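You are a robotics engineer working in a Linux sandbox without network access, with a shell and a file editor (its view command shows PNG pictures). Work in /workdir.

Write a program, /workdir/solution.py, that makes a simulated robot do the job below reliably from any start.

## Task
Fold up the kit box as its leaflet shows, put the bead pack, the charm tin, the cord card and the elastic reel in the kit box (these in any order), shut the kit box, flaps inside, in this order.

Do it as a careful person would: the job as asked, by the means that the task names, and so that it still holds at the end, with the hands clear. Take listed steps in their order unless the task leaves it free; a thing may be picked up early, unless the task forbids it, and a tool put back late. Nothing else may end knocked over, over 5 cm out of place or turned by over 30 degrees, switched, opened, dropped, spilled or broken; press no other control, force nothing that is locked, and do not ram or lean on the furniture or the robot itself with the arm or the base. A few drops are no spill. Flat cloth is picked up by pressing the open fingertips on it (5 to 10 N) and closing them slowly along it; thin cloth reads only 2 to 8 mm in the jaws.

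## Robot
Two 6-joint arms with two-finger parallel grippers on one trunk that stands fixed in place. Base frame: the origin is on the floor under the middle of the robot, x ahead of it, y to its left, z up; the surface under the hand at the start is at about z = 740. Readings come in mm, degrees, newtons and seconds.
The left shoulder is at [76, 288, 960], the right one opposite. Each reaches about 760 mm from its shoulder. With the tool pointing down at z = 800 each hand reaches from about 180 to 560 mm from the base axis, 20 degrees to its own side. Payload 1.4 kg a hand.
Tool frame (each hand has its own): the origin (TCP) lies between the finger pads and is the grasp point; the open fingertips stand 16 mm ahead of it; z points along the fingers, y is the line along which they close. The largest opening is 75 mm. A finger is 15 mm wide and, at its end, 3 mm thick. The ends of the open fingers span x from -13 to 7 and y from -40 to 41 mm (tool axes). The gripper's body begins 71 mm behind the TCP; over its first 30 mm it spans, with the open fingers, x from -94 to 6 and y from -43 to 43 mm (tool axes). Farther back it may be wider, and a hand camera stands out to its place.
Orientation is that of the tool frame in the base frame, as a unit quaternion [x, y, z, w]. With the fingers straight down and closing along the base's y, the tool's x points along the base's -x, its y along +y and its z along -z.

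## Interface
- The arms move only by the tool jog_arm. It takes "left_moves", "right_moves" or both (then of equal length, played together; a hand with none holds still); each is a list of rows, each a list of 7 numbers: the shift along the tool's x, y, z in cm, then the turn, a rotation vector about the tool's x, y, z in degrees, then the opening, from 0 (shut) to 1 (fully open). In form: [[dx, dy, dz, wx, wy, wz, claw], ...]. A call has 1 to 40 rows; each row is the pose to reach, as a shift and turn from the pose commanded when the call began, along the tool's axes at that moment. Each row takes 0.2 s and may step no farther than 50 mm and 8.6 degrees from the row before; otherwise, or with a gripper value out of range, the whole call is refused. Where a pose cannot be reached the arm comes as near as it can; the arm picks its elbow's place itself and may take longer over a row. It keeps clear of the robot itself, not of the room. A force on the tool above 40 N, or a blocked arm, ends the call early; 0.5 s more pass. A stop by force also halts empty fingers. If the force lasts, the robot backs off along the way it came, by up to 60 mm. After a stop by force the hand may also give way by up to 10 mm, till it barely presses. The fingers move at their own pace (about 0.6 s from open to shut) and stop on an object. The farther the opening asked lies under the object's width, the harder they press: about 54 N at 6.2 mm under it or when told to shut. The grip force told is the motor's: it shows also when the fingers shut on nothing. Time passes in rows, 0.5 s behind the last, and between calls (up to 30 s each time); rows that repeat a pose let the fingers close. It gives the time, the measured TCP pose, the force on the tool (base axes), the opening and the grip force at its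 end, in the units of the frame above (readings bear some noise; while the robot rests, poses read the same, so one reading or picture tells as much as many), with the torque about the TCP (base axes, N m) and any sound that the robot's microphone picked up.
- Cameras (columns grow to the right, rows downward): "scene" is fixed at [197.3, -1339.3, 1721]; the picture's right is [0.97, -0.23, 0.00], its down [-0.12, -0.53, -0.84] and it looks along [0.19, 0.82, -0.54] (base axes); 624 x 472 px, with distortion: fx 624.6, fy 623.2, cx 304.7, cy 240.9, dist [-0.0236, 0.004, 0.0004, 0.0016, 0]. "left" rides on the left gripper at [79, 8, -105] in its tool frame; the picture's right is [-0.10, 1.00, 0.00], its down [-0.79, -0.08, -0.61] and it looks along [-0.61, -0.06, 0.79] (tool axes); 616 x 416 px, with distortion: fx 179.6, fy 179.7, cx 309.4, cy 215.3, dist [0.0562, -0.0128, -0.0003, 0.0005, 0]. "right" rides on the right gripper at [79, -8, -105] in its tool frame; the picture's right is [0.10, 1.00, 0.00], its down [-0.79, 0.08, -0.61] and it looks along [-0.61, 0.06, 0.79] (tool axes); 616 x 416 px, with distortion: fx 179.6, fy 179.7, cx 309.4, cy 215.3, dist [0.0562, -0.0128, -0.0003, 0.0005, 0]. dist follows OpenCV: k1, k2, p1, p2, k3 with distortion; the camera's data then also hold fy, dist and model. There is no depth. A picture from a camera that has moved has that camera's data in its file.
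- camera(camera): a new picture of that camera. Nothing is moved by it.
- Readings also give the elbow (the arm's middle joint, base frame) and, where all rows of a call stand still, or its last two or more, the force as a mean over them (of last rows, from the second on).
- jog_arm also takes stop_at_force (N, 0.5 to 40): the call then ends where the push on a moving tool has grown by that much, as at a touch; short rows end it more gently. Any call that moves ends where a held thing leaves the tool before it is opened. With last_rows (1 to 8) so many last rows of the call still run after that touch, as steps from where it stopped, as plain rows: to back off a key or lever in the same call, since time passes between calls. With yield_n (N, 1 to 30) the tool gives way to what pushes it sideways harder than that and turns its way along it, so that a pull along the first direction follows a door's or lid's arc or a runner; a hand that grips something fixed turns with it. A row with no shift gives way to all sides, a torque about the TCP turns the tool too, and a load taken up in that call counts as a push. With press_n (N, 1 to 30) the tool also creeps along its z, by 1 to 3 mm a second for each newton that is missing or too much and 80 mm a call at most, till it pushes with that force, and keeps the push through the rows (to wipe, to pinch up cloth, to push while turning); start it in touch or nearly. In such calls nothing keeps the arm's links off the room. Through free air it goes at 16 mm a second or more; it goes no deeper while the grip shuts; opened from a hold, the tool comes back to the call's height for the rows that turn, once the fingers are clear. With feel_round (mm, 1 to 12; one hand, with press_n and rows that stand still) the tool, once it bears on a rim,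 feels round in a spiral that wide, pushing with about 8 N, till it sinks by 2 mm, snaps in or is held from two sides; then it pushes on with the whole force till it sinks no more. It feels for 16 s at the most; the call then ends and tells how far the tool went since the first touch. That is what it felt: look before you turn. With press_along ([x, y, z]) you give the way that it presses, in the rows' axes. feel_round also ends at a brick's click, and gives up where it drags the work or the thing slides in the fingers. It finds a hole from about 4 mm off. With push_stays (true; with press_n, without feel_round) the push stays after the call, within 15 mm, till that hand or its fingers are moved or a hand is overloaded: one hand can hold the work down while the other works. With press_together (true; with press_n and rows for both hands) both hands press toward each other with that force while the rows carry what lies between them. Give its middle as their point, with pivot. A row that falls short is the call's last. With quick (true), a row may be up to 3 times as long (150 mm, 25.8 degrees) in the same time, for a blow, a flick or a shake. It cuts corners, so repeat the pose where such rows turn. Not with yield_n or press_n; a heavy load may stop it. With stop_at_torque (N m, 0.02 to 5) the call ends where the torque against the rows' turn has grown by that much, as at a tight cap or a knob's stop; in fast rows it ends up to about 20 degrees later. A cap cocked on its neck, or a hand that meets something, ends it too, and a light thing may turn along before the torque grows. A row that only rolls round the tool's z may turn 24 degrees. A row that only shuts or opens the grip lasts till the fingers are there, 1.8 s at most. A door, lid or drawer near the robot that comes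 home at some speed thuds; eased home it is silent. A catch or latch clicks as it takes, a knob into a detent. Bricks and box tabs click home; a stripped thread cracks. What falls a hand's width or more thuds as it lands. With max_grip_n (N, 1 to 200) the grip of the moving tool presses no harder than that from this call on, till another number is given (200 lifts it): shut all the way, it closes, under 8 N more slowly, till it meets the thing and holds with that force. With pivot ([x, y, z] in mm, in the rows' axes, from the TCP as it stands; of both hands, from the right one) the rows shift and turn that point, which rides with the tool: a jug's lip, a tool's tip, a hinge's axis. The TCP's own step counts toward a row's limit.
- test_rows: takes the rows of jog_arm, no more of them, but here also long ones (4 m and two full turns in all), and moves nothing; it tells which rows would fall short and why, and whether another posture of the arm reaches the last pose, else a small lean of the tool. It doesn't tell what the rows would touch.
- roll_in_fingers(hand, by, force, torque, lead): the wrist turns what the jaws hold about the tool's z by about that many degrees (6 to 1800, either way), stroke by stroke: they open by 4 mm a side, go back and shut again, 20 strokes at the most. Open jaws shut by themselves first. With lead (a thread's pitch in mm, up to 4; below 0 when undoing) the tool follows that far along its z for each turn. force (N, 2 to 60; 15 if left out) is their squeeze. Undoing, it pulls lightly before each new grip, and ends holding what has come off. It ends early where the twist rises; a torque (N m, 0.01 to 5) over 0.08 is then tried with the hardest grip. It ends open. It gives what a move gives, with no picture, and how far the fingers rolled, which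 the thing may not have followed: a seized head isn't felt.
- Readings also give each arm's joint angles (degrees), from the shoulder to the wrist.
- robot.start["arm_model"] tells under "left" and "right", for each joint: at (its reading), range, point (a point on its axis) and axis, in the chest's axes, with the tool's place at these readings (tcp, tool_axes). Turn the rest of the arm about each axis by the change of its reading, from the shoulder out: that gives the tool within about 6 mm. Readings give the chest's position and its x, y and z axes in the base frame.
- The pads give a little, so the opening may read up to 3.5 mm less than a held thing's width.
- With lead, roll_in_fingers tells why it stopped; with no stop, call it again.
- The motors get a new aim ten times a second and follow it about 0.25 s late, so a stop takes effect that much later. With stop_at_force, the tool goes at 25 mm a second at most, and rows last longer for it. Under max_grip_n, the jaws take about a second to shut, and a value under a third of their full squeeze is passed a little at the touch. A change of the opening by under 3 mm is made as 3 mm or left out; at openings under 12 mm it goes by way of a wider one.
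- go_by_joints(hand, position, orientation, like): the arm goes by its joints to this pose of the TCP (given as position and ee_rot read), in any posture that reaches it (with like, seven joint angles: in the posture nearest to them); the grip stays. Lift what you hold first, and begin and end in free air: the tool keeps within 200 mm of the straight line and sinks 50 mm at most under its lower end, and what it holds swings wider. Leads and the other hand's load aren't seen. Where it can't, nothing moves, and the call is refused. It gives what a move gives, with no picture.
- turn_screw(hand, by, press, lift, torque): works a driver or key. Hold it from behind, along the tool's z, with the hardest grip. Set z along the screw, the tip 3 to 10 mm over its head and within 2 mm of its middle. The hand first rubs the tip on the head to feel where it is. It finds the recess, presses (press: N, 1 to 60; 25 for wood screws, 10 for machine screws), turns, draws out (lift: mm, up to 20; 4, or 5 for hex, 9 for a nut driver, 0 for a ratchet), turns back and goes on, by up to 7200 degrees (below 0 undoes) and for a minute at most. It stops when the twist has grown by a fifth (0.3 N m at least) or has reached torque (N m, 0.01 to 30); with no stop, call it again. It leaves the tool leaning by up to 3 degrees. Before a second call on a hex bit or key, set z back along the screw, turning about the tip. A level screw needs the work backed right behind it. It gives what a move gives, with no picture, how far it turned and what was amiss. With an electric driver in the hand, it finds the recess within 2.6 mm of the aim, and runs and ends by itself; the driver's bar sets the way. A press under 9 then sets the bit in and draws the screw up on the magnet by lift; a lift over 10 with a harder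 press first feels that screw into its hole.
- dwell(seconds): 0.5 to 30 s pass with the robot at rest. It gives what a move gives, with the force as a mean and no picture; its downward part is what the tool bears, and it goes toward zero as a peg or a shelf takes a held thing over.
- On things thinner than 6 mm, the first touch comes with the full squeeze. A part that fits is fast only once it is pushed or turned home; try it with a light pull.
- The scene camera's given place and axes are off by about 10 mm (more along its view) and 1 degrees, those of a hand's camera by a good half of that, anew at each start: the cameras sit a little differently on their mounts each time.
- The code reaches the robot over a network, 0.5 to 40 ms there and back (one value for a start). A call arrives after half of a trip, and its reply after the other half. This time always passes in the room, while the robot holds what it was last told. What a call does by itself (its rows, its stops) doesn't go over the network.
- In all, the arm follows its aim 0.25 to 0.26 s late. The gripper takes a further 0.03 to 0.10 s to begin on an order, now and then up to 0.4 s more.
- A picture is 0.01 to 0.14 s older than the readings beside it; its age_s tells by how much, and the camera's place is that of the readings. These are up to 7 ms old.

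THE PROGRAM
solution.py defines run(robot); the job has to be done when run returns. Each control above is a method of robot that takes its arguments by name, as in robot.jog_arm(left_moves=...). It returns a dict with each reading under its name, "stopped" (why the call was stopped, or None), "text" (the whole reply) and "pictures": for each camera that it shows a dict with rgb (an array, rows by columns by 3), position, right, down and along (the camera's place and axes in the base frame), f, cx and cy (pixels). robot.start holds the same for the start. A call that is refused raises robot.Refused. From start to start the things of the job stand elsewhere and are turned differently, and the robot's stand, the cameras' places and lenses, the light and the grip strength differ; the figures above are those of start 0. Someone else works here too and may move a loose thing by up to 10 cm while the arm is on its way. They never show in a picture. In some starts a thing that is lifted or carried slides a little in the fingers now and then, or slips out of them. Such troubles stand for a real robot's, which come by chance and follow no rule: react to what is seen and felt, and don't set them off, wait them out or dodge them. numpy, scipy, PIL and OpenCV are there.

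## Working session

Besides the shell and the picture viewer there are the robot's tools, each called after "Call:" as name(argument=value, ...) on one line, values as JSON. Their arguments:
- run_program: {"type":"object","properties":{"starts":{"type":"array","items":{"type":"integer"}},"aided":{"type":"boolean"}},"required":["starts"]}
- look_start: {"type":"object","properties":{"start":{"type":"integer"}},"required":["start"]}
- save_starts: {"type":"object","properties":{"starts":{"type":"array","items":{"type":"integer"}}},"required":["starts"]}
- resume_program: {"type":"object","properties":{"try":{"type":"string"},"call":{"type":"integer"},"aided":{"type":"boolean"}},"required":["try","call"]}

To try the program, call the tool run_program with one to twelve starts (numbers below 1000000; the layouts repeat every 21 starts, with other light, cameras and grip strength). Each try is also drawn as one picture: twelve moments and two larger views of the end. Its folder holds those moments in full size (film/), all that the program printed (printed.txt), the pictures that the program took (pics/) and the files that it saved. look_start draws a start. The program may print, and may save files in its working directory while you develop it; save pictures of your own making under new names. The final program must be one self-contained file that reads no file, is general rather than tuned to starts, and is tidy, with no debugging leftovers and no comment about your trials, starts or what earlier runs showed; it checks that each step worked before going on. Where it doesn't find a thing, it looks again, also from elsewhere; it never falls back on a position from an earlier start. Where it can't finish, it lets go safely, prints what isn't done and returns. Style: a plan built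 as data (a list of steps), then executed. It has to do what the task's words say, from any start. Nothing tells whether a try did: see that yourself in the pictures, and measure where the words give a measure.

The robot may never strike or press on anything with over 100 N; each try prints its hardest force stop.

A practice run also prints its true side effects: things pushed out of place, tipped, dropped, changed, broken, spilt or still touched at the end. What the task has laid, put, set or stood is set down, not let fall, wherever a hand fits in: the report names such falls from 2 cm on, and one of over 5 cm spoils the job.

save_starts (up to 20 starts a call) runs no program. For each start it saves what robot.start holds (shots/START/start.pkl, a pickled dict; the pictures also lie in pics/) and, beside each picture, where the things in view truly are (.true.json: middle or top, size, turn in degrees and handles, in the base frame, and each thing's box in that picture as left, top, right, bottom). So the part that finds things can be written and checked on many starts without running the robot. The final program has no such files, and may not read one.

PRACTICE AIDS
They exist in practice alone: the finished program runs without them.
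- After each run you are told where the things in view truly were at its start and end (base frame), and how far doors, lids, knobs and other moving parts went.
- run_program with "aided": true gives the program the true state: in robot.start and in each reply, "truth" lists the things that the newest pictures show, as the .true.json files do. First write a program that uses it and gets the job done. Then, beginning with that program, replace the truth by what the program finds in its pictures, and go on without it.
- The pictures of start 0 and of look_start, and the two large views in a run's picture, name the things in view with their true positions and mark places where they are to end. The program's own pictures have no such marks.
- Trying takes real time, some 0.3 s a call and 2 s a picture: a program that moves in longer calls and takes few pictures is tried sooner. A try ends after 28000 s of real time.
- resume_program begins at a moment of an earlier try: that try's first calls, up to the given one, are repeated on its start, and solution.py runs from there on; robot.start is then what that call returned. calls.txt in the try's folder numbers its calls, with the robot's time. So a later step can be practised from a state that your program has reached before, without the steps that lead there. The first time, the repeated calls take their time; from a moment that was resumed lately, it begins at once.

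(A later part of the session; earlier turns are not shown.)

```bash
cd /workdir && cat src/a_*.py src/b_*.py
```

```text
"""Fold up the kit box, put the four goods into it and shut it.

Lengths are in mm, angles in degrees and forces in N.  The box frame has its
origin on the table under the middle of the box's floor, x toward its right
side, y toward its lid and z up.  The job is the list PLAN at the end.
"""
import itertools
from dataclasses import dataclass, field
from functools import partial

import cv2
import numpy as np
from scipy import ndimage, sparse
from scipy.spatial import cKDTree
from scipy.spatial.transform import Rotation

HANDS = ("left", "right")
OTHER = {"left": "right", "right": "left"}
SIGN = {"left": -1.0, "right": 1.0}
TABLE = 740.0
X, Y, Z = np.eye(3)


class Failed(Exception):
    """A step did not have its effect."""


# ---------------------------------------------------------------- geometry

def cos(angle):
    return np.cos(np.radians(angle))


def sin(angle):
    return np.sin(np.radians(angle))


def bearing(x, y):
    return np.degrees(np.arctan2(y, x))


def wrap(angle):
    return (angle + 180.0) % 360.0 - 180.0


def norm(v):
    return np.linalg.norm(v, axis=-1)


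def unit(v):
    v = np.asarray(v, float)
    return v / np.maximum(norm(v), 1e-9)[..., None]


def turn(axis, angle):
    """The rotation by an angle about a unit axis."""
    (x, y, z), angle = axis, np.asarray(angle)[..., None, None]
    skew = np.array([[0, -z, y], [z, 0, -x], [-y, x, 0]], float)
    return np.eye(3) + sin(angle) * skew + (1 - cos(angle)) * (skew @ skew)


def rotation_vector(R):
    return np.degrees(Rotation.from_matrix(R).as_rotvec())


def pose(R=np.eye(3), p=(0, 0, 0)):
    T = np.eye(4)
    T[:3, :3], T[:3, 3] = R, p
    return T


def shift(x=0.0, y=0.0, z=0.0):
    return pose(p=(x, y, z))


def inverse(T):
    return pose(T[:3, :3].T, -T[:3, :3].T @ T[:3, 3])


def apply(T, points):
    return np.asarray(points, float) @ T[:3, :3].T + T[:3, 3]


def about(point, axis, angle):
    """The turn about an axis through a point."""
    R = turn(axis, angle)
    return pose(R, point - R @ point)


def blend(A, B, share):
    step = rotation_vector(A[:3, :3].T @ B[:3, :3])
    return pose(A[:3, :3] @ turn(unit(step), share * norm(step)),
                A[:3, 3] + share * (B[:3, 3] - A[:3, 3]))


def steps_between(A, B, mm, degrees):
    """How many steps of at most that size lead from one pose to another."""
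    D = inverse(A) @ B
    return max(1, int(np.ceil(max(norm(D[:3, 3]) / mm, norm(rotation_vector(D[:3, :3])) / degrees))))


def on_table(places):
    """The frames at places (x, y, yaw) on the table."""
    places = np.asarray(places, float)
    T = np.zeros(places.shape[:-1] + (4, 4))
    T[..., 0, 0] = T[..., 1, 1] = cos(places[..., 2])
    T[..., 1, 0] = sin(places[..., 2])
    T[..., 0, 1] = -T[..., 1, 0]
    T[..., :2, 3] = places[..., :2]
    T[..., 2, 2:] = 1.0, TABLE
    T[..., 3, 3] = 1.0
    return T


def grid(*ranges):
    return np.stack(np.meshgrid(*ranges, indexing="ij"), -1).reshape(-1, len(ranges)).astype(float)


# ---------------------------------------------------------------- the arms

SHOULDER = {"left": np.array([60.0, 300.0, 960.0]), "right": np.array([60.0, -300.0, 960.0])}
SHOULDER_LINK, UPPER_ARM, FOREARM, FOREARM_BEND, WRIST_LINK = 20.0, 264.0, 252.2, 13.76, 74.0
WRIST_TO_TCP = np.array([44.0, 0.0, 166.3])
LIMITS = np.array([[-148, 173], [-88, 118], [2, 175], [-88, 88], [2, 178], [-118, 118]], float)
APEX = np.array([6.5, 0.0, 15.5])       # the point of the shut fingers, in the tool frame
OPENING = 75.0


def arm_chain(hand, q):
    """The tool's axes and origin, and a point on each joint's axis with that axis."""
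    s, q = SIGN[hand], np.moveaxis(q, -1, 0)
    swing = turn(Z, s * q[0])
    shoulder = SHOULDER[hand] + SHOULDER_LINK * swing[..., 0]
    elbow = shoulder + UPPER_ARM * (swing @ turn(Y, q[1]))[..., 2]
    knuckle = elbow + FOREARM * (swing @ turn(Y, q[1] + q[2] - FOREARM_BEND))[..., 2]
    pitched = swing @ turn(Y, q[1] + q[2] + q[3])
    wrist = knuckle + WRIST_LINK * pitched[..., 2]
    R = pitched @ turn(X, s * (q[4] - 90)) @ turn(Z, s * q[5])
    points = np.stack([shoulder - SHOULDER_LINK * swing[..., 0], shoulder, elbow, knuckle, wrist, wrist], -2)
    axes = np.stack([s * swing[..., 2], *[swing[..., 1]] * 3, s * pitched[..., 0], s * R[..., 2]], -2)
    return R, wrist + R @ WRIST_TO_TCP, points, axes


def tool_at(hand, q):
    return pose(*arm_chain(hand, q)[:2])


def joints_for(hand, T):
    """The joint angles for tool poses; out of reach, the elbow's comes out overstretched."""
    s, R = SIGN[hand], T[..., :3, :3]
    w = T[..., :3, 3] - R @ WRIST_TO_TCP - SHOULDER[hand]
    heading = bearing(w[..., 0], w[..., 1])
    c, n = cos(heading)[..., None], sin(heading)[..., None]
    ahead, aside = c * R[..., 0, :] + n * R[..., 1, :], c * R[..., 1, :] - n * R[..., 0, :]
    yaw = -np.degrees(np.arcsin(np.clip(aside[..., 2], -1, 1)))
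    pitch = bearing(R[..., 2, 2], ahead[..., 2]) % 360
    roll = bearing(aside[..., 1], aside[..., 0])
    out = np.hypot(w[..., 0], w[..., 1]) - SHOULDER_LINK - WRIST_LINK * sin(pitch)
    up = w[..., 2] - WRIST_LINK * cos(pitch)
    span = np.hypot(out, up)
    cosine = (span ** 2 - UPPER_ARM ** 2 - FOREARM ** 2) / (2 * UPPER_ARM * FOREARM)
    bend = np.degrees(np.arccos(np.clip(cosine, -1, 1)))
    lift = bearing(up, out) - bearing(UPPER_ARM + FOREARM * cos(bend), FOREARM * sin(bend))
    elbow = bend + FOREARM_BEND - np.maximum(span - UPPER_ARM - FOREARM, 0)
    return np.stack([s * heading, lift, elbow, pitch - lift - elbow, 90 + s * yaw, s * roll], -1)


def joint_slack(q):
    """How far the joints stay from their limits and the elbow from being straight."""
    slack = np.minimum(q - LIMITS[:, 0], LIMITS[:, 1] - q).min(-1)
    return np.minimum(slack, 0.6 * (q[..., 2] - FOREARM_BEND - 18))


def hand_balls(hand):
    """Spheres (x, y, z, radius) in the tool frame that cover a gripper and its camera."""
    body = [(x, y, -86, 22) for x in (-76, -44, -12) for y in (-25, 25)]
    neck = [(-44, 0, z, 33) for z in (-120, -145)] + [(-44, 0, -166, 40)]
    camera = [(80, -8 * SIGN[hand], -116, 24), (45, 0, -125, 10), (15, 0, -125, 10)]
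    fingers = [(-20, 0, -50, 22), (-50, 0, -58, 20), (-8, 0, -18, 14)]
    return np.array(body + neck + camera + fingers, float)


BALLS = {hand: hand_balls(hand) for hand in HANDS}


def hands_apart(left, right):
    """The gap between the two hands at these tool poses."""
    a, b = apply(left, BALLS["left"][:, :3]), apply(right, BALLS["right"][:, :3])
    return (norm(a[:, None] - b) - BALLS["left"][:, 3, None] - BALLS["right"][:, 3]).min()


def attitude(toward, lean, pitch=0.0, side=1):
    """A downward tool whose jaws close along the bearing `toward` and which leans that way.

    The camera sits to the left of that bearing (side 1) or to its right (-1),
    and the hand also pitches toward the camera.
    """
    upright = np.column_stack([side * Y, side * X, -Z])
    return turn(Z, toward) @ turn(Y, lean) @ upright @ turn(Y, -pitch)


def facing(camera, pitch=0.0):
    """A downward tool with its camera toward a bearing."""
    return attitude(camera - 90, 0.0, pitch)


def reach(point, R, across=0.0):
    """The tool pose that brings the fingers' point, or one beside it along the jaws, to a point."""
    return pose(R, np.asarray(point, float) - R @ (APEX + across * Y))


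def tip_of(T):
    return apply(T, APEX)


# ---------------------------------------------------------------- the box's card

HALF_CARD = 1.5


@dataclass
class Panel:
    """A convex piece of the flat blank; it folds up about a crease through `hinge`."""
    parent: str
    hinge: tuple
    outward: tuple
    corners: np.ndarray

    def __post_init__(self):
        self.hinge = np.array([*self.hinge, HALF_CARD], float)
        self.outward = np.array([*self.outward, 0], float)
        self.axis = np.cross(self.outward, Z)
        self.corners = np.array(self.corners, float)
        self.width = ((self.corners - self.hinge[:2]) @ self.outward[:2]).max()
        edges = np.roll(self.corners, -1, 0) - self.corners
        self.normals = unit(edges[:, ::-1] * (1, -1))
        self.bounds = (self.normals * self.corners).sum(1)

    def covers(self, points):
        return (points[..., :2] @ self.normals.T <= self.bounds).all(-1)


def make_panels():
    def both(half):
        return half + [(-x, y) for x, y in half[::-1]]

    panels = {
        "floor": Panel(None, (0, 0), (0, 1), both([(96.5, -64), (96.5, 64)])),
        "front wall": Panel("floor", (0, -64), (0, -1), both([(96.5, -107), (96.5, -64)])),
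        "wall top": Panel("front wall", (0, -107), (0, -1), both([(93.5, -114), (93.5, -107)])),
        "inner wall": Panel("wall top", (0, -114), (0, -1), both([(90.9, -154.8), (93.5, -114)])),
        "back wall": Panel("floor", (0, 64), (0, 1), both([(96, 64), (96, 107)])),
        "lid": Panel("back wall", (0, 107), (0, 1), both([(92, 107), (92, 225)])),
        "flap": Panel("lid", (0, 225), (0, 1), both([(86.9, 225), (74.5, 260)])),
    }
    side = [(96.5, -61), (139.6, -61), (139.6, 61), (96.5, 61)]
    front_ear = [(99, -116.3), (127.8, -116.3), (137.8, -96.2), (137.8, -61), (99, -61)]
    back_ear = [(99, 61), (137.4, 61), (137.4, 93.7), (127, 113.8), (99, 113.8)]
    wing = [(92, 114), (99.2, 116.6), (113.4, 129.9), (126.1, 152.9), (126.1, 206.2), (92, 218.7)]
    for hand, s in SIGN.items():
        for name, parent, (x, y), outward, corners in (
                ("side", "floor", (96.5, 0), (s, 0), side),
                ("front ear", f"{hand} side", (118, -61), (0, -1), front_ear),
                ("back ear", f"{hand} side", (118, 61), (0, 1), back_ear),
                ("wing", "lid", (92, 180), (s, 0), wing)):
            mirrored = (np.array(corners) * (s, 1))[::int(s)]
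            panels[f"{hand} {name}"] = Panel(parent, (s * x, y), outward, mirrored)
    return panels


PANELS = make_panels()
NAMES = list(PANELS)
CREASES = NAMES[1:]


def lineage(name):
    """A panel and those that it hangs on."""
    return [name] + lineage(PANELS[name].parent) if name else []


MOVED_BY = np.array([[crease in lineage(name) for crease in CREASES] for name in NAMES])


def fold(angles):
    """Each panel's place in the box frame, as a motion from where it lies in the flat blank."""
    places = {"floor": np.eye(4)}
    for name in CREASES:
        panel = PANELS[name]
        places[name] = places[panel.parent] @ about(panel.hinge, panel.axis, angles.get(name, 0.0))
    return places


def rim_samples(spacing=4.0):
    """Points round the panels: their panel, place, outward normal and whether the card is cut there."""
    owners, points, normals = [], [], []
    for index, panel in enumerate(PANELS.values()):
        for a, b, normal in zip(panel.corners, np.roll(panel.corners, -1, 0), panel.normals):
            for along in np.arange(3.0, norm(b - a) - 2.5, spacing):
                point = a + along * unit(b - a)
                if not (point[1] < -150 and 32 < abs(point[0]) < 74):       # the tabs
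                    owners.append(index)
                    points.append([*point, HALF_CARD])
                    normals.append([*normal, 0.0])
    owners, points, normals = np.array(owners), np.array(points), np.array(normals)
    creased = np.any([panel.covers(points + 0.5 * normals) for panel in PANELS.values()], axis=0)
    return owners, points + HALF_CARD * normals * creased[:, None], normals, ~creased


def face_samples(spacing=12.0):
    """Points within the panels, with their panel."""
    points = grid(np.arange(-132, 133, spacing), np.arange(-150, 256, spacing), [HALF_CARD])
    owners = np.full(len(points), -1)
    for index, panel in enumerate(PANELS.values()):
        owners[(points[:, :2] @ panel.normals.T <= panel.bounds - 3).all(1)] = index
    return owners[owners >= 0], points[owners >= 0]


RIM_OWNER, RIM_POINT, RIM_NORMAL, RIM_CUT = rim_samples()
FACE_OWNER, FACE_POINT = face_samples()


def carried(places, owners, points):
    """Points of the flat blank, moved with their panels."""
    return np.einsum("nij,nj->ni", places[owners, :3, :3], points) + places[owners, :3, 3]


def first_card(places, eye, rays):
    """How many times its length each ray from the eye goes till it meets the card."""
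    nearest = np.full(len(rays), np.inf)
    for panel, place in zip(PANELS.values(), places):
        start, way = apply(inverse(place), eye), rays @ place[:3, :3]
        face = HALF_CARD + np.sign(start[2] - HALF_CARD) * HALF_CARD
        far = (face - start[2]) / np.where(abs(way[:, 2]) < 1e-9, 1e-9, way[:, 2])
        hit = (far > 0) & (far < nearest) & panel.covers(start + far[:, None] * way)
        nearest[hit] = far[hit]
    return nearest
```

```bash
cd /workdir && cat src/d_*.py src/f_*.py; cat dev/wrap.py; cat dev/b.py
```

```text
# ---------------------------------------------------------------- moving the soft arms

FRICTION = np.array([0.22, 0.8, 0.55, 0.45, 0.5, 0.35])     # how far each joint trails its command
STIFFNESS = np.array([80.0, 80.0, 80.0, 10.0, 10.0, 10.0])  # N m per radian
FLEX = np.array([0.14, 0.11, 0.11, 0.02, 0.03, 0.03])       # the links give so much more, unseen by the readings
MOST_LEAD = (120.0, 17.0)                                   # mm, degrees; farther off its command, an arm is blocked
JAW_STEP = 3.5                                              # the least by which the opening can be changed
PARK = np.array([0.0, 12.0, 108.0, 55.0, 90.0, 0.0])        # joint angles out of the other arm's way


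def give(hand, q, push):
    """How far the motors give under the push of the tip, and how far that moves the tip and turns the tool."""
    R, origin, centres, axes = arm_chain(hand, q)
    levers = np.cross(axes, (origin + R @ APEX)[..., None, :] - centres)
    radians = (levers @ push[..., None])[..., 0] / 1000 / STIFFNESS
    moved, turned = ((radians[..., None] * rates).sum(-2) for rates in (levers, axes))
    return np.degrees(radians), moved, np.degrees(turned)


def strain(hand, q, push):
    """A push as a share of the most that the arm can exert."""
    return np.maximum(*(norm(lead) / most for lead, most in zip(give(hand, q, push)[1:], MOST_LEAD)))


@dataclass
class Arm:
    sent: np.ndarray        # the pose that the robot was last told
    target: np.ndarray      # the joint readings that are wanted
    gap: float
    sliding: np.ndarray = field(default_factory=lambda: np.zeros(6))    # which way each joint last went
    push: np.ndarray = field(default_factory=lambda: np.zeros(3))       # the force that the tip exerts
    lead: np.ndarray = field(default_factory=lambda: np.zeros(6))       # how far the motors give under it


class Arms:
    """Moves both tools to true poses, given in a working frame, and lets their tips push."""

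    def __init__(self, robot, tracker):
        self.robot, self.tracker, self.reply = robot, tracker, robot.start
        self.frame, self.heard = np.eye(4), ""
        self.arm = {hand: self.at_rest(hand, read_tool(self.reply, hand)) for hand in HANDS}

    def at_rest(self, hand, T):
        return Arm(T, joints_for(hand, T), min(self.gap(hand), OPENING))

    def joints(self, hand):
        """The joint readings, less what the links give under the load."""
        arm, read = self.arm[hand], joints_for(hand, read_tool(self.reply, hand))
        return read - FLEX * (arm.target + (1 + FLEX) * arm.lead - read)

    def gap(self, hand):
        return self.reply[f"{hand}_finger_gap"]

    def squeeze(self, hand):
        return self.reply[f"{hand}_grasp_force"]

    def pose(self, hand):
        return inverse(self.frame) @ self.tracker.tool(hand, self.joints(hand))

    def aim(self, hand):
        return inverse(self.frame) @ self.tracker.tool(hand, self.arm[hand].target)

    def tip(self, hand):
        return tip_of(self.pose(hand))

    def push(self, hand):
        return self.frame[:3, :3].T @ self.arm[hand].push

    def compliance(self, hand):
        """How far the tip moves per newton along each axis."""
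        axes = self.frame[:3, :3]
        return give(hand, self.arm[hand].target, axes.T)[1] @ axes

    def go(self, paths, push=None, gap=None, mm=30.0, degrees=6.0, hold=0, **options):
        """Take hands through poses together; hands that are not named keep their pose and push."""
        paths = {h: list(path) if isinstance(path, list) else [path] for h, path in paths.items()}
        count = max(map(len, paths.values()))
        paths = {h: [self.aim(h)] + path + path[-1:] * (count - len(path)) for h, path in paths.items()}
        rows = {h: [] for h in paths}
        for k in range(count):
            n = max(steps_between(path[k], path[k + 1], mm, degrees) for path in paths.values())
            for h, path in paths.items():
                rows[h] += [self.frame @ blend(path[k], path[k + 1], (i + 1) / n) for i in range(n)]
        self.run({h: self.tracker.joints(h, np.array(poses)) for h, poses in rows.items()}, push, gap, hold, **options)

    def run(self, routes, push=None, gap=None, hold=0, gradually=False, **options):
        """Follow rows of joint angles, leading each joint by its friction and by the load it is to bear."""
        for hand, route in routes.items():
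            if joint_slack(route).min() < -7 or (abs(route - np.clip(route, *LIMITS.T)) > 1.5).any():
                raise Failed(f"the {hand} hand cannot reach")
        commands = {}
        for hand, route in routes.items():
            arm, commands[hand] = self.arm[hand], []
            wanted = self.frame[:3, :3] @ (push or {}).get(hand, np.zeros(3))
            before, arm.gap = arm.gap, float(np.clip((gap or {}).get(hand, arm.gap), 0, OPENING))
            for i, q in enumerate(list(route) + [route[-1]] * hold):
                arm.push = wanted if i or len(route) + hold == 1 else (arm.push + wanted) / 2
                arm.push = arm.push / max(strain(hand, q, arm.push), 1.0)
                lead = give(hand, q, arm.push)[0]
                arm.sliding = np.clip(arm.sliding + 4 * (q - arm.target) + (lead - arm.lead), -1, 1)
                arm.target, arm.lead = q, lead
                command = q + arm.sliding * FRICTION + (1 + FLEX) * lead
                command[2] = max(command[2], FOREARM_BEND + 4)
                to_go = gradually * max(1 - (i + 1) / len(route), 0) * (before - arm.gap)
                commands[hand].append((tool_at(hand, np.clip(command, *(LIMITS + (0.5, -0.5)).T)),
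                                       arm.gap + JAW_STEP * int(to_go / JAW_STEP)))
        self.send([dict(zip(commands, row)) for row in zip(*commands.values())], options)

    def send(self, todo, options):
        """Jog through commanded poses and openings, in calls and steps of the size that the robot takes."""
        def jog(hand, T, gap):
            D = inverse(self.arm[hand].sent) @ T
            return [*map(float, D[:3, 3] / 10), *map(float, rotation_vector(D[:3, :3])), gap / OPENING]

        while todo:
            rows, last = [], {h: self.arm[h].sent for h in todo[0]}
            for row in todo:
                n = max(steps_between(last[h], T, 48, 8.4) for h, (T, _) in row.items())
                rows += [{h: (blend(last[h], T, (i + 1) / n), gap) for h, (T, gap) in row.items()} for i in range(n)]
                last = {h: T for h, (T, _) in row.items()}
            batch, todo = rows[:40], rows[40:]
            self.reply = self.robot.jog_arm(**{f"{h}_moves": [jog(h, *row[h]) for row in batch] for h in last}, **options)
            text, stopped = self.reply["text"], self.reply["stopped"]
            self.heard += "".join(line for line in text.splitlines() if line.startswith("heard"))
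            if stopped and "left the tool" in stopped:
                done = int(stopped.split("row ")[1].split()[0])
                resting = {h: (arm.sent, arm.gap) for h, arm in self.arm.items()}
                todo = [{**resting, **row} for row in batch[min(done, len(batch) - 1):] + todo]
                self.get_in_step()
            elif stopped or "out of reach" in text:
                self.get_in_step()
                self.arm = {hand: self.at_rest(hand, self.arm[hand].sent) for hand in HANDS}
                raise Failed(stopped or "a pose was out of reach")
            else:
                for hand, (T, _) in batch[-1].items():
                    self.arm[hand].sent = T

    def get_in_step(self):
        """After a stop the robot's command is known only roughly; a move by the joints sets it anew."""
        for hand in HANDS:
            self.arm[hand].sent = read_tool(self.reply, hand)
            try:
                self.reply = self.robot.go_by_joints(
                    hand=hand, position=list(self.reply[f"{hand}_position"]),
                    orientation=list(self.reply[f"{hand}_ee_rot"]), like=list(self.reply[f"{hand}_joint angles"]))
            except self.robot.Refused as refusal:
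                print(f"the {hand} arm is out of step: {refusal}")

    def rise(self, *hands, height=110.0, gap=None):
        """Lift hands straight up from where they are till their tips are that high over the table."""
        paths = {}
        for hand in hands:
            T = self.pose(hand)
            lift = TABLE + height - apply(self.frame, tip_of(T))[2]
            if lift > 1:
                self.arm[hand].target = self.joints(hand)
                paths[hand] = shift(z=lift) @ T
        if paths:
            self.go(paths, gap=gap)

    def swing(self, stops):
        """Rows of joint angles through stops, along which no tip sinks under its way's ends."""
        rows = {h: [] for h in stops}
        for k in range(len(next(iter(stops.values()))) - 1):
            n = max(int((abs(q[k + 1] - q[k]) / [5, 5, 6, 7, 7, 8]).max()) + 1 for q in stops.values())
            for hand, q in stops.items():
                low = min(tip_of(tool_at(hand, end))[2] for end in q[k:k + 2])
                for share in np.arange(1, n + 1) / n:
                    T = tool_at(hand, q[k] + share * (q[k + 1] - q[k]))
                    rows[hand].append(shift(z=max(0.0, low - tip_of(T)[2])) @ T)
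        return rows

    def travel(self, goals, gap=None):
        """Swing raised hands to far poses (None parks one), round each other if need be."""
        ends = {h: PARK if T is None else self.tracker.joints(h, self.frame @ T) for h, T in goals.items()}
        ways = []
        for detour in ((), *[(h,) for h in goals], tuple(goals)):
            stops = {}
            for hand, end in ends.items():
                now = self.arm[hand].target
                aside = [np.r_[PARK[:5], q[5]] for q in (now, end)] if hand in detour else [now] * 2 * bool(detour)
                stops[hand] = [now, *aside, end]
            rows = self.swing(stops)
            poses = [rows.get(h) or itertools.repeat(tool_at(h, self.arm[h].target)) for h in HANDS]
            ways.append((min(hands_apart(*pair) for pair in zip(*poses)), rows))
            if ways[-1][0] > 25:
                break
        rows = max(ways, key=lambda way: way[0])[1]
        self.run({h: joints_for(h, np.array(poses)) for h, poses in rows.items()}, gap=gap, hold=1)

    def wait(self, seconds):
        self.reply = self.robot.dwell(seconds=seconds)

    def picture(self, hand):
        lens = self.robot.camera(camera=hand)["pictures"][hand]
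        flex = joints_for(hand, read_tool(self.reply, hand)) - self.joints(hand)
        return Picture(hand, lens, joints_for(hand, read_camera(lens) @ inverse(self.tracker.mounts[hand])) - flex,
                       self.gap(hand))


# ---------------------------------------------------------------- choosing how and where to work

ENOUGH, AMPLE = 4.0, 11.0       # margins, in degrees of a joint or mm of room
TRUNK = 185.0                   # the robot's body ends behind this x


@dataclass(eq=False)
class Part:
    """One way for a hand to do its part of a step: a function that gives its poses, and the telling ones."""
    hand: str
    stroke: object
    poses: np.ndarray
    cost: float = 0.0
    gap: float = 0.0
    push: object = None     # the force that it has to exert


def parts(hand, stroke, keys, *options, gap=0.0, push=None):
    """A part for each choice of the stroke's leading arguments; values that are listed later cost more."""
    found = []
    for choice in itertools.product(*map(enumerate, options)):
        ranks, values = zip(*choice)
        bound = partial(stroke, *values)
        found.append(Part(hand, bound, np.array([bound(*key) for key in keys]), 0.4 * sum(ranks), gap, push))
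    return found


def card_points(angles, without=()):
    """Points on the card in the box frame, but for some panels."""
    owners, points = np.r_[RIM_OWNER, FACE_OWNER], np.vstack([RIM_POINT, FACE_POINT])
    keep = ~np.isin(owners, [NAMES.index(name) for name in without])
    return carried(np.array(list(fold(angles).values())), owners[keep], points[keep])


def clear_of(points, options, room=3.0):
    """Those parts in which the hand stays off the table and off those points that stand up from it."""
    def gap_to(part, T):
        local, balls = apply(inverse(T), points[points[:, 2] > 8]), BALLS[part.hand][:-3]
        x, y, back = local[:, 0], abs(local[:, 1]), APEX[2] - local[:, 2]
        fingers = np.max([x - 7, 0.73 * (-x - 0.93 * back), y - part.gap / 2 - 3 - 0.23 * back, -back, back - 87], 0)
        body = norm(local[:, None] - balls[:, :3]) - balls[:, 3]
        return np.r_[fingers, body.ravel(), apply(T, balls[:, :3])[:, 2] - balls[:, 3]].min()

    return [part for part in options if min(gap_to(part, T) for T in part.poses) > room]


def pairs(firsts, seconds, room=12.0):
    """Those pairs of parts in which the two hands stay apart."""
    def apart(a, b):
        left, right = (a, b) if a.hand == "left" else (b, a)
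        return min(hands_apart(*poses) for poses in zip(*np.broadcast_arrays(left.poses, right.poses)))

    return [(a, b) for a in firsts for b in seconds if apart(a, b) > room]


class Planner:
    """Rates teams of parts at places of the box, and finds the way to a better place."""
    STEP = np.array([15.0, 15.0, 7.5])

    def __init__(self, tracker, table):
        self.tracker, self.table = tracker, table

    def margin(self, part, frames, but=None):
        """How far a part stays from the arm's limits and from knocking into things, at each frame."""
        T = frames[:, None] @ part.poses
        q = self.tracker.joints(part.hand, T)
        margin = joint_slack(q).min(1)
        near = margin > -5
        balls = np.vstack([BALLS[part.hand], [[*(APEX + side * part.gap / 2 * Y), 5] for side in (-1, 1)]])
        centres = balls[:, :3] @ T[near, :, :3, :3].swapaxes(-1, -2) + T[near, :, None, :3, 3]
        room = np.minimum(self.table.room(centres, but), centres[..., 0] - TRUNK) - balls[:, 3]
        support = np.where(centres[..., 2] < TABLE + 4, self.table.from_edge(centres) - 10, AMPLE)
        margin[near] = np.minimum(margin[near], np.minimum(room, support).min((1, 2)))
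        if part.push is not None:
            load = strain(part.hand, q[near], (frames[near, :3, :3] @ part.push)[:, None]).max(1)
            margin[near] = np.minimum(margin[near], 30 * (1.25 - load))
        return np.minimum(margin, AMPLE) - part.cost

    def rate(self, teams, places):
        """The margin of each team at each place."""
        frames = on_table(np.reshape(places, (-1, 3)))
        margins = {part: self.margin(part, frames) for part in {part for team in teams for part in team}}
        return np.array([np.min([margins[part] for part in team], 0) - 0.05 * sum(part.cost for part in team)
                         for team in teams], "f4")

    def choose(self, teams):
        """The best team where the box is now, and its margin."""
        margins = self.rate(teams, self.tracker.place)[:, 0]
        return teams[margins.argmax()], margins.max()

    def freedom(self, places):
        """How far the box stays from things, and its floor from tipping over the table's edge."""
        frames = on_table(places)
        outline = carried(np.array(list(fold(self.tracker.angles).values())), RIM_OWNER, RIM_POINT)[RIM_CUT][::5]
        world = np.vstack([outline, grid((-96, 96), (-64, 64), [0])]) @ frames[:, :3, :3].swapaxes(1, 2)
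        world += frames[:, None, :3, 3]
        return np.minimum(self.table.room(world).min(1) * 1.5, self.table.from_edge(world[:, -4:]).min(1) + 15)

    def route(self, grips, coming):
        """Places along which to slide the box, by any of these grips, to where the coming steps' teams can work."""
        here = self.tracker.place
        first, last = (np.round((np.array(end) - here) / self.STEP) for end in ((320, -90, -150), (620, 430, 75)))
        ranges = [np.arange(min(a, 0), max(b, 0) + 1) for a, b in zip(first, last)]
        cells = grid(*ranges)
        places, start = here + cells * self.STEP, np.flatnonzero(~cells.any(1))[0]
        freedom = self.freedom(places)
        nodes = np.flatnonzero(freedom > min(freedom[start], 6) - 3)
        nodes = nodes[(self.rate(grips, places[nodes]).max(0) > 1) | (nodes == start)]
        places, freedom, start = places[nodes], freedom[nodes], np.searchsorted(nodes, start)
        a, b = cKDTree(cells[nodes]).query_pairs(1.8, output_type="ndarray").T
        toll = 1 + np.square(np.maximum(22 - freedom, 0) / 8)
        lengths = norm((places[a] - places[b]) * (1, 1, 3)) * (toll[a] + toll[b]) / 2
        costs, before = sparse.csgraph.dijkstra(sparse.coo_matrix((lengths, (a, b)), (len(nodes),) * 2),
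                                                False, start, True)
        goals = np.flatnonzero(np.isfinite(costs) & (freedom > min(10, freedom[np.isfinite(costs)].max() - 1)))
        margin = self.rate(next(coming), places[goals]).max(0)
        keep = margin >= min(ENOUGH + 3, margin.max() - 1)
        goals, margin = goals[keep], margin[keep]
        for teams in coming:
            joint = np.minimum(margin, self.rate(teams, places[goals]).max(0))
            if joint.max() < ENOUGH + 2:
                break
            goals, margin = goals[joint >= ENOUGH + 2], joint[joint >= ENOUGH + 2]
        path = [goals[np.argmax(50 * margin + 4 * np.minimum(freedom[goals], 30) - costs[goals])]]
        while path[-1] != start:
            path.append(before[path[-1]])
        path = places[path[::-1]]
        path[1:-1] = (path[:-2] + 2 * path[1:-1] + path[2:]) / 4
        return path

    def leg(self, grips, path):
        """The grip that gets farthest along a path, and that much of the path."""
        margins = np.minimum.accumulate(self.rate(grips, path), 1)
        count = max((margins > min(0.5, margins[:, 1].max() - 0.5)).sum(1).max(), 2)
        return grips[margins[:, count - 1].argmax()], path[:count]




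# ================================================================ development wrapper
import pickle, sys, time, traceback
np.set_printoptions(precision=0, suppress=True, linewidth=200)
LOG = open("log.txt", "w", buffering=1)
SHORT = {"left side": "LS", "right side": "RS", "left front ear": "lfe", "right front ear": "rfe", "left back ear": "lbe",
         "right back ear": "rbe", "front wall": "fw", "wall top": "wt", "inner wall": "iw", "back wall": "bw", "lid": "lid",
         "lid flap": "flap", "flap": "flap", "left lid wing": "lw", "right lid wing": "rw", "left wing": "lw", "right wing": "rw"}


def log(*a):
    print(*a, file=LOG)


def vec(v):
    return ",".join(f"{x:.0f}" for x in np.asarray(v, float) + 0.0).replace("-0,", "0,")


class Spy:
    def __init__(s, robot):
        s.robot, s.start, s.Refused, s.n, s.job = robot, robot.start, robot.Refused, 0, None
        s.things, s.ang, s.shown, s.ref, s.clock = {}, {}, {}, None, 0
        s.see(robot.start)

    def see(s, r):
        for t in r.get("truth", []):
            s.things[t["name"]] = t
            if "now" in t and t["name"][8:] in SHORT:
                s.ang[SHORT[t["name"][8:]]] = t["now"]

    def truebox(s):
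        t = s.things.get("kit box")
        return t and pose(turn(Z, t["yaw"]), t["centre"])

    def __getattr__(s, name):
        def call(**k):
            r = getattr(s.robot, name)(**k)
            s.n += 1
            s.see(r)
            s.clock = r.get("clock", s.clock)
            if name != "camera":
                s.note(name, k, r)
            return r
        return call

    def note(s, name, k, r):
        a = s.job.arms
        st = [f for f in traceback.extract_stack() if f.name not in ("call", "note", "send", "run", "go", "braced", "attempt", "spied", "<lambda>")]
        who = "/".join(f.name[:9] + (str(f.lineno) if f.name == "perform" else "") for f in st[-2:])
        old, a.reply = a.reply, r
        txt = ""
        for h in HANDS:
            if h + "_moves" in k or norm(a.arm[h].push) > 0:
                e = a.tip(h) - tip_of(a.aim(h))
                txt += f" {h[0].upper()}({vec(a.tip(h))})e({vec(e)})" + (f"F({vec(a.push(h))})" if norm(a.arm[h].push) > 0.1 else "") + (f"g{a.gap(h):.0f}" if a.gap(h) > 1 else "") + (f"G{a.squeeze(h):.0f}" if a.gap(h) > 1 and a.squeeze(h) > 1 else "")
                if norm(np.array(r[h + "_wrist_force"])) > 32: txt += f"W{norm(np.array(r[h + '_wrist_force'])):.0f}"
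        d = hands_apart(a.pose("left"), a.pose("right"))
        a.reply = old
        if d < 8:
            txt += f" CLOSE{d:.0f}"
        for n, v in s.ang.items():
            if abs(v - s.shown.get(n, 0)) > 1.5:
                txt += f" {n}={v:.0f}"
                s.shown[n] = v
        B = s.truebox()
        if B is not None and s.ref is not None:
            D = inverse(a.frame) @ s.ref @ B
            dy = bearing(*D[:2, 0])
            if norm(D[:3, 3]) > 2.5 or abs(dy) > 1.5 or s.things["kit box"].get("tilt", 0) > 1:
                txt += f" box({vec(D[:3, 3])};{dy:.0f};t{s.things['kit box'].get('tilt', 0):.0f})"
        extra = [l for l in r["text"].split("\n") if l and not l.startswith(("left_", "right_", "chest", "clock", "left joints", "right joints", "stops so far"))]
        log(f"{s.n} {who.replace('spied_att/', '').replace('perform', 'p')}{txt}", *(["!!", " ".join(extra).replace("out of reach, approached as far as the arm can","OOR")[:260]] if extra else []))


def plain(job, spy, index):
    arms = {k: v for k, v in job.arms.__dict__.items() if k not in ("robot", "tracker", "arm", "reply")}
    return pickle.dumps(dict(tracker=job.tracker.__dict__, table=job.table.__dict__, arms=arms, arm={h: a.__dict__ for h, a in job.arms.arm.items()},
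                             reply={k: v for k, v in job.arms.reply.items() if k not in ("pictures", "arm_model")},
                             job={k: v for k, v in job.__dict__.items() if k not in ("tracker", "arms", "table", "planner")},
                             spy={k: v for k, v in spy.__dict__.items() if k not in ("robot", "start", "Refused", "job")}, index=index))


def restored(spy, state):
    S = pickle.loads(state)
    def make(cls, d):
        o = cls.__new__(cls); o.__dict__.update(d); return o
    job = make(Job, S["job"])
    job.tracker, job.table = make(Tracker, S["tracker"]), make(Table, S["table"])
    job.arms = make(Arms, {**S["arms"], "robot": spy, "tracker": job.tracker, "reply": S["reply"], "arm": {h: make(Arm, d) for h, d in S["arm"].items()}})
    job.planner = Planner(job.tracker, job.table)
    spy.__dict__.update(S["spy"])
    return job, S["index"]


def after(cls, name, then):
    inner = getattr(cls, name)
    def spied(self, *a, **k):
        r = inner(self, *a, **k)
        then(self, r, *a, **k)
        return r
    setattr(cls, name, spied)


real_run = run


def run(robot):
    spy, states, t0 = Spy(robot), {}, time.time()

    def snap(job, step):
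        states[spy.n] = plain(job, spy, PLAN.index(step))
        pickle.dump(states, open("state.pkl", "wb"))

    def looked(job, ok, pictures, *a, **k):
        t, B, txt = job.tracker, spy.truebox(), ""
        if ok and B is not None:
            if spy.ref is not None:
                D = inverse(job.arms.frame) @ spy.ref @ B
                txt = f"off({vec(D[:3, 3])};{bearing(*D[:2, 0]):.1f})"
            spy.ref = job.arms.frame @ inverse(B)
        log(f"   look@{spy.n} {'ok' if ok else 'BAD'} n{len(pictures)} fit{vec(t.last_fit)} place({vec(t.place)}) {txt}")

    def measured(job, angles, *scans):
        log("   measured", " ".join(f"{SHORT[n]}={v:.0f}" + (f"({spy.ang[SHORT[n]]:.0f})" if SHORT[n] in spy.ang else "") for n, v in angles.items() if abs(v) > 3 or abs(spy.ang.get(SHORT[n], 0)) > 3))

    def scanned(t, r, pictures, ranges):
        log("   scanned", " ".join(f"{SHORT[n]}={t.angles[n]:.0f}({spy.ang.get(SHORT[n], -99):.0f})" for n in ranges))

    after(Tracker, "scan", scanned)

    def ready(job, team, steps):
        log(f"   team@{spy.n}", [(p.hand[0], [a if isinstance(a, str) else np.round(a).astype(int).tolist() for a in p.stroke.args]) for p in team], f"margin {job.planner.choose([team])[1]:.0f}")
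        snap(job, steps[0])

    def spotted(job, place, name, *a, **k):
        t = spy.things.get(name)
        log(f"   spot {name}", None if place is None else vec(place), f"true {vec([*apply(spy.ref, t['centre'])[:2], t['yaw'] + bearing(*spy.ref[:2, 0])])}" if t and spy.ref is not None else "")

    after(Job, "take_in", looked); after(Job, "make_ready", ready); after(Job, "spot", spotted)
    after(Planner, "leg", lambda p, r, grips, path: log("   slide", vec(r[1][0]), "->", vec(r[1][-1]), "of", vec(path[-1]), [q.stroke.args for q in r[0]]))
    inner_attempt, inner_init, inner_failed = attempt, Job.__init__, Failed.__init__

    def spied_attempt(job, steps):
        log(f"== {PLAN.index(steps[0])} {steps[0].title} @{spy.n} {spy.clock:.0f}s real {time.time() - t0:.0f}s")
        snap(job, steps[0])
        if PLAN.index(steps[0]) >= STOP:
            raise KeyboardInterrupt
        return inner_attempt(job, steps)

    def init(job, robot):
        spy.job = job
        if STATE:
            other, index = restored(spy, STATE)
            job.__dict__.update(other.__dict__)
            job.survey = lambda: None
            global SKIP
            SKIP = index
        else:
            inner_init(job, robot)

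    def failed(e, *a):
        inner_failed(e, *a)
        log("   FAILED", *a)

    Job.__init__, Failed.__init__ = init, failed
    globals()["attempt"] = lambda job, steps: PLAN.index(steps[0]) < SKIP or (job.__dict__.pop("survey", 0), spied_attempt(job, steps))
    globals()["print"] = lambda *a, file=None, _p=__builtins__["print"] if isinstance(__builtins__, dict) else __builtins__.print: _p(*a, file=file) if file else _p(str(a[0])[:110])
    try:
        real_run(spy)
    except KeyboardInterrupt:
        pass
    except Exception:
        log(traceback.format_exc())
        print(traceback.format_exc()[-400:])
    log(f"== end @{spy.n} {spy.clock:.0f}s real {time.time() - t0:.0f}s", spy.ang)


SKIP = 0
"b.py [stop=N] [tries=N] [from=RUN:START:CALL] [patch=file]: build solution.py with the dev wrapper"
import sys,glob,pickle
o=dict(a.split('=') for a in sys.argv[1:])
src=''.join(open(f).read() for f in sorted(glob.glob('/workdir/src/*.py')))
if 'patch' in o: src+='\n\n'+open('/workdir/dev/'+o['patch']).read()
st=None
if 'from' in o:
    r,s,c=map(int,o['from'].split(':'));S=pickle.load(open(f'/workdir/runs/{r:03d}_start{s}/state.pkl','rb'));st=S[c]
src+=open('/workdir/dev/wrap.py').read()+f"STOP={o.get('stop',99)}\nSTATE={st!r}\n"+(f"ATTEMPTS={o['tries']}\n" if 'tries' in o else '')
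open('/workdir/solution.py','w').write(src)
```

```bash
cd /workdir
cat dev/lg.sh; dev/lg.sh 65 0 338 362 | cut -c1-220; ls runs/065_start0/film | head -20
```

```text
#!/bin/bash
# lg.sh RUN START [from-regex] [to-regex]: compact log
f=$(printf "/workdir/runs/%03d_start%s/log.txt" $1 $2)
sed -n "/${3:-.}/,/${4:-zzzz}/p" $f | sed -E 's/ [LR]\([^)]*\)e\([^)]*\)F\([^)]*,-(24|12|18)\)//; s/-0([,)])/0\1/g' | cut -c1-190
   look@338 ok n2 fit140,162 place(562,29,55) off(0,0,0;-0.0)
   scanned rw=99(98)
== 10 raise the lid @338 493s real 1168s
   team@338 [('l', [0, 1]), ('r', [[0, 12], 230, 32, 32, -1])] margin 7
339 approach/rise L(94,181,103)e(0,-1,-1)g75
340 approach/travel L(-2,273,104)e(-2,1,1) R(-1,12,104)e(-1,0,1)
   look@342 ok n2 fit154,223 place(564,30,55) off(-2,1,0;0.4)
343 p1745/hold R(0,13,12)e(0,1,1)
344 p1745/hold R(-5,11,9)e(-5,-1,8)F(0,0,-13)
345 p1746 L(4,268,12)e(4,-4,1) R(-5,11,9)e(-5,-1,8)F(0,0,-13)
346 p1747 L(2,237,12)e(2,0,1) R(-5,11,9)e(-5,-1,8)F(0,0,-13)
347 p1748/follow L(2,225,56)e(2,-4,7)F(0,0,2) R(-5,11,9)e(-5,-1,7)F(0,0,-13) bw=10 lid=8
348 p1748/follow L(1,208,94)e(1,-1,4)F(0,0,1) R(-5,11,9)e(-5,-1,7)F(0,0,-13) bw=0
349 p1748/follow L(2,177,126)e(2,-4,4)F(0,-1,0) R(-5,11,9)e(-5,-1,7)F(0,0,-13)
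350 p1748/follow L(-1,146,141)e(-1,2,-4)F(0,0,-1) R(-5,11,9)e(-5,-1,7)F(0,0,-13) lid=0
351 p1748/follow L(2,108,154)e(2,-3,-1)F(0,-1,0) R(-5,11,9)e(-5,-1,7)F(0,0,-13)
352 p1748/follow L(2,69,156)e(2,-3,-1)F(0,-1,0) R(-4,11,9)e(-4,-1,7)F(0,0,-13)
353 p1748/follow L(0,52,153)e(0,0,-1)F(0,0,0) R(-4,11,9)e(-4,-1,7)F(0,0,-13)
354 p1749 L(-1,242,95)e(-1,0,1) R(-4,11,9)e(-4,-1,7)F(0,0,-13)
355 measure/rise L(-1,242,191)e(0,0,1) R(-6,11,176)e(-2,1,-15) box(-6,2,-1;-0;t0)
   look@357 ok n2 fit110,156 place(560,26,55) off(-1,0,-1;-0.2)
   scanned bw=0(0) lid=0(0)
   FAILED it lies too low
358 let_go L(5,241,191)e(0,0,0) R(0,10,172)e(0,0,-4)
== end @358 524s real 1307s {'rfe': 89.5, 'fw': 89.4, 'wt': 81.0, 'iw': 97.9, 'RS': 88.6, 'rbe': 89.8, 'bw': 0.0, 'lfe': 89.6, 'LS': 90.6, 'lbe': 80.5, 'lw': 96.6, 'rw': 98.4, 'lid': 0.3, 'f
00_265s.png
01_279s.png
02_294s.png
03_328s.png
04_346s.png
05_365s.png
06_385s.png
07_417s.png
08_443s.png
09_493s.png
10_519s.png
11_524s.png
```

```bash
cd /workdir && sed -n 1,140p src/c_vision.py | head -5; grep -n "def \|^class " src/c_vision.py src/e_scene.py; sed -n '/def scan/,/def candidates/p' src/c_vision.py; cat src/e_scene.py | sed -n 1,75p
```

```text
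# ---------------------------------------------------------------- pictures

MAT_TINT = np.array([-0.25, -0.08])     # log(red / green), log(blue / green)


src/c_vision.py:6:def read_tool(reply, hand):
src/c_vision.py:10:def read_camera(data):
src/c_vision.py:15:def disc(size):
src/c_vision.py:19:def opened(mask, size):
src/c_vision.py:23:def grown(mask, size):
src/c_vision.py:27:def tint(rgb):
src/c_vision.py:32:class Picture:
src/c_vision.py:35:    def __init__(self, hand, lens, q, gap):
src/c_vision.py:54:    def project(self, camera, points):
src/c_vision.py:66:    def slopes(self, camera, points):
src/c_vision.py:72:    def sample(layer, pixels, outside=0.0, order=0):
src/c_vision.py:76:    def card_edges(self, pixels, normals, radius):
src/c_vision.py:94:    def fingertip(self, near, way):
src/c_vision.py:114:class Tracker:
src/c_vision.py:127:    def __init__(self, start):
src/c_vision.py:135:    def place(self):
src/c_vision.py:139:    def angles(self):
src/c_vision.py:142:    def forget(self, part, value, spread):
src/c_vision.py:147:    def expect_place(self, place, mm=6.0, degrees=3.0):
src/c_vision.py:150:    def expect_angles(self, angles, spread=4.0):
src/c_vision.py:154:    def tool(self, hand, q):
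src/c_vision.py:159:    def joints(self, hand, T):
src/c_vision.py:164:    def mount(self, hand):
src/c_vision.py:168:    def camera(self, picture):
src/c_vision.py:171:    def own_gripper(self, picture):
src/c_vision.py:182:    def box(self):
src/c_vision.py:186:    def panels(self, angles=None):
src/c_vision.py:189:    def outline(self, picture, places, chosen):
src/c_vision.py:215:    def sensitivity(self, picture, points, gradient, owners=None):
src/c_vision.py:220:        def turning(centres, axes):
src/c_vision.py:238:    def correct(self, prior, J, misses, weights):
src/c_vision.py:245:    def use_fingertips(self, picture):
src/c_vision.py:262:    def move_on(self, picture, load=0.0):
src/c_vision.py:272:    def fit(self, picture, chosen, prior, radii):
src/c_vision.py:292:    def agreement(self, picture, angles, chosen):
src/c_vision.py:301:    def scan(self, pictures, ranges):
src/c_vision.py:309:    def overlap(self, picture, places):
src/c_vision.py:326:    def candidates(self, pictures, mm, degrees):
src/c_vision.py:328:        def scored(centre, span, step, arc, notch):
src/c_vision.py:339:    def update(self, picture, unknown=(), begin=None):
src/e_scene.py:7:class Thing:
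src/e_scene.py:17:    def round(self):
src/e_scene.py:20:    def distance(self, points, place, length):
src/e_scene.py:28:    def match(self, votes, points, yaws):
src/e_scene.py:53:def patch(low, high, cell, height=0.0):
src/e_scene.py:59:def from_above(tracker, pictures, masks, points, heights=(0.0,)):
src/e_scene.py:70:def find_good(tracker, pictures, good, low, high, foot):
src/e_scene.py:83:class Table:
src/e_scene.py:86:    def __init__(self, tracker, pictures):
src/e_scene.py:100:    def foot(self, place):
src/e_scene.py:104:    def from_edge(self, points):
src/e_scene.py:108:    def room(self, points, but=None):
    def scan(self, pictures, ranges):
        """Try all angles in these ranges on the pictures and take the best; gives its agreement."""
        chosen = MOVED_BY[:, [CREASES.index(name) for name in ranges]].any(1)
        trials = [dict(zip(ranges, values)) for values in itertools.product(*ranges.values())]
        scores = [sum(self.agreement(picture, trial, chosen) for picture in pictures) for trial in trials]
        self.expect_angles(trials[int(np.argmax(scores))], 3.0)
        return max(scores)

    def overlap(self, picture, places):
        """How well the box covers the picture's pink at each of these places."""
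        panels = np.array(list(fold(self.angles).values()))
        inside = carried(panels, FACE_OWNER, FACE_POINT)[::6]
        around = carried(panels, RIM_OWNER, RIM_POINT + 10 * RIM_NORMAL)[RIM_CUT][::4]
        eye = apply(inverse(self.box()), self.camera(picture)[:3, 3])
        around = around[np.isinf(first_card(panels, eye, around - eye))]
        votes = np.where(picture.pink, 1.0, np.where(picture.hidden, 0.0, -1.0)).astype("f4")
        votes, scores = cv2.GaussianBlur(votes, (0, 0), 2), []
        points = np.vstack([inside, around])
        weights = np.r_[np.ones(len(inside)), np.full(len(around), -0.6)]
        for some in np.array_split(places, len(places) // 2000 + 1):
            frames = on_table(some)
            world = points @ frames[:, :3, :3].transpose(0, 2, 1) + frames[:, None, :3, 3]
            scores.append(picture.sample(votes, picture.project(self.camera(picture), world)) @ weights)
        return np.concatenate(scores)

    def candidates(self, pictures, mm, degrees):
# ---------------------------------------------------------------- the table and the goods

LEAFLET_HEIGHT = 320.0


@dataclass
class Thing:
    """A flat block, or a disc if it is as long as it is wide."""
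    length: float
    width: float
    height: float
    coloured: float         # the length of the part that has its colour
    colour: object = None   # tells its pixels by their tint
    slot: tuple = None      # its place in the box

    @property
    def round(self):
        return self.length == self.width

    def distance(self, points, place, length):
        """How far points lie outside its outline."""
        local = (points[..., :2] - place[:2]) @ turn(Z, place[2])[:2, :2]
        if self.round:
            return norm(local) - self.width / 2
        beyond = abs(local) - (length / 2, self.width / 2)
        return norm(np.maximum(beyond, 0)) + np.minimum(beyond.max(-1), 0)

    def match(self, votes, points, yaws):
        """The place at which its outline best parts high votes within from low ones without, and how well."""
        cell = points[1, 0, 0] - points[0, 0, 0]
        count = int((np.hypot(self.length, self.width) / 2 + 10) / cell)
        across, scores = cell * np.arange(-count, count + 1), []
        for yaw in yaws:
            beyond = self.distance(grid(across, across), (0, 0, yaw), self.coloured).reshape(len(across), -1)
            inside = np.clip(0.5 - beyond / cell, 0, 1)
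            around = (1 - inside) * (beyond < 9)
            stencil = (inside / inside.sum() - around / around.sum()) / 2
            scores.append(cv2.filter2D(votes, -1, stencil, borderType=cv2.BORDER_CONSTANT))
        score = np.max(scores)
        k, i, j = np.median(np.argwhere(np.array(scores) >= score - 0.004), 0).round().astype(int)
        return np.array([*points[i, j, :2], yaws[k]]), score


BOARD = Thing(290, 100, 6, 290)
GOODS = {
    "bead pack": Thing(58, 30, 17, 56, lambda r, b: (r > 0.08) & (b > 0.03) & (abs(b - r + 0.01) < 0.1), (-42, 26)),
    "cord card": Thing(62, 32, 17, 46, lambda r, b: (r > 0.3) & (b < -0.08) & (r + b > 0.12), (42, 26)),
    "charm tin": Thing(43, 43, 17, 43, lambda r, b: (abs(r + 0.045) < 0.08) & (abs(b - 0.05) < 0.1), (-42, -20)),
    "elastic reel": Thing(46, 46, 16, 46, lambda r, b: (b > 0.28) & (b > r + 0.1), (42, -20)),
}


def patch(low, high, cell, height=0.0):
    """A grid of points at a height over the table."""
    xs, ys = (np.arange(a, b, cell) for a, b in zip(low, high))
    return grid(xs, ys, [TABLE + height]).reshape(len(xs), len(ys), 3)


def from_above(tracker, pictures, masks, points, heights=(0.0,)):
    """Votes from -1 to 1 on whether masks show over points at all these heights; 0 where nothing is seen."""
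    total, count = 0.0, 1e-9
    for picture, mask in zip(pictures, masks):
        camera, layer = tracker.camera(picture), np.where(tracker.own_gripper(picture), np.nan, 2.0 * mask - 1)
        values = np.min([picture.sample(layer, picture.project(camera, points + z * Z), np.nan, 1) for z in heights], 0)
        weights = np.isfinite(values) * (200 / norm(points - camera[:3, 3])) ** 3
        total, count = total + weights * np.nan_to_num(values), count + weights
    return total / count * (count > 0.02)


def find_good(tracker, pictures, good, low, high, foot):
    """The place (x, y, yaw) of a good that stands at a height within a rectangle, or None."""
    masks = [opened(good.colour(p.red, p.blue) & ~tracker.own_gripper(p), 3) for p in pictures]
    masks, yaws = [~opened(~mask, 15) for mask in masks], np.arange(0, 180, 15.0)
    for cell in (2.0, 1.0):
        points = patch(low, high, cell, foot)
```

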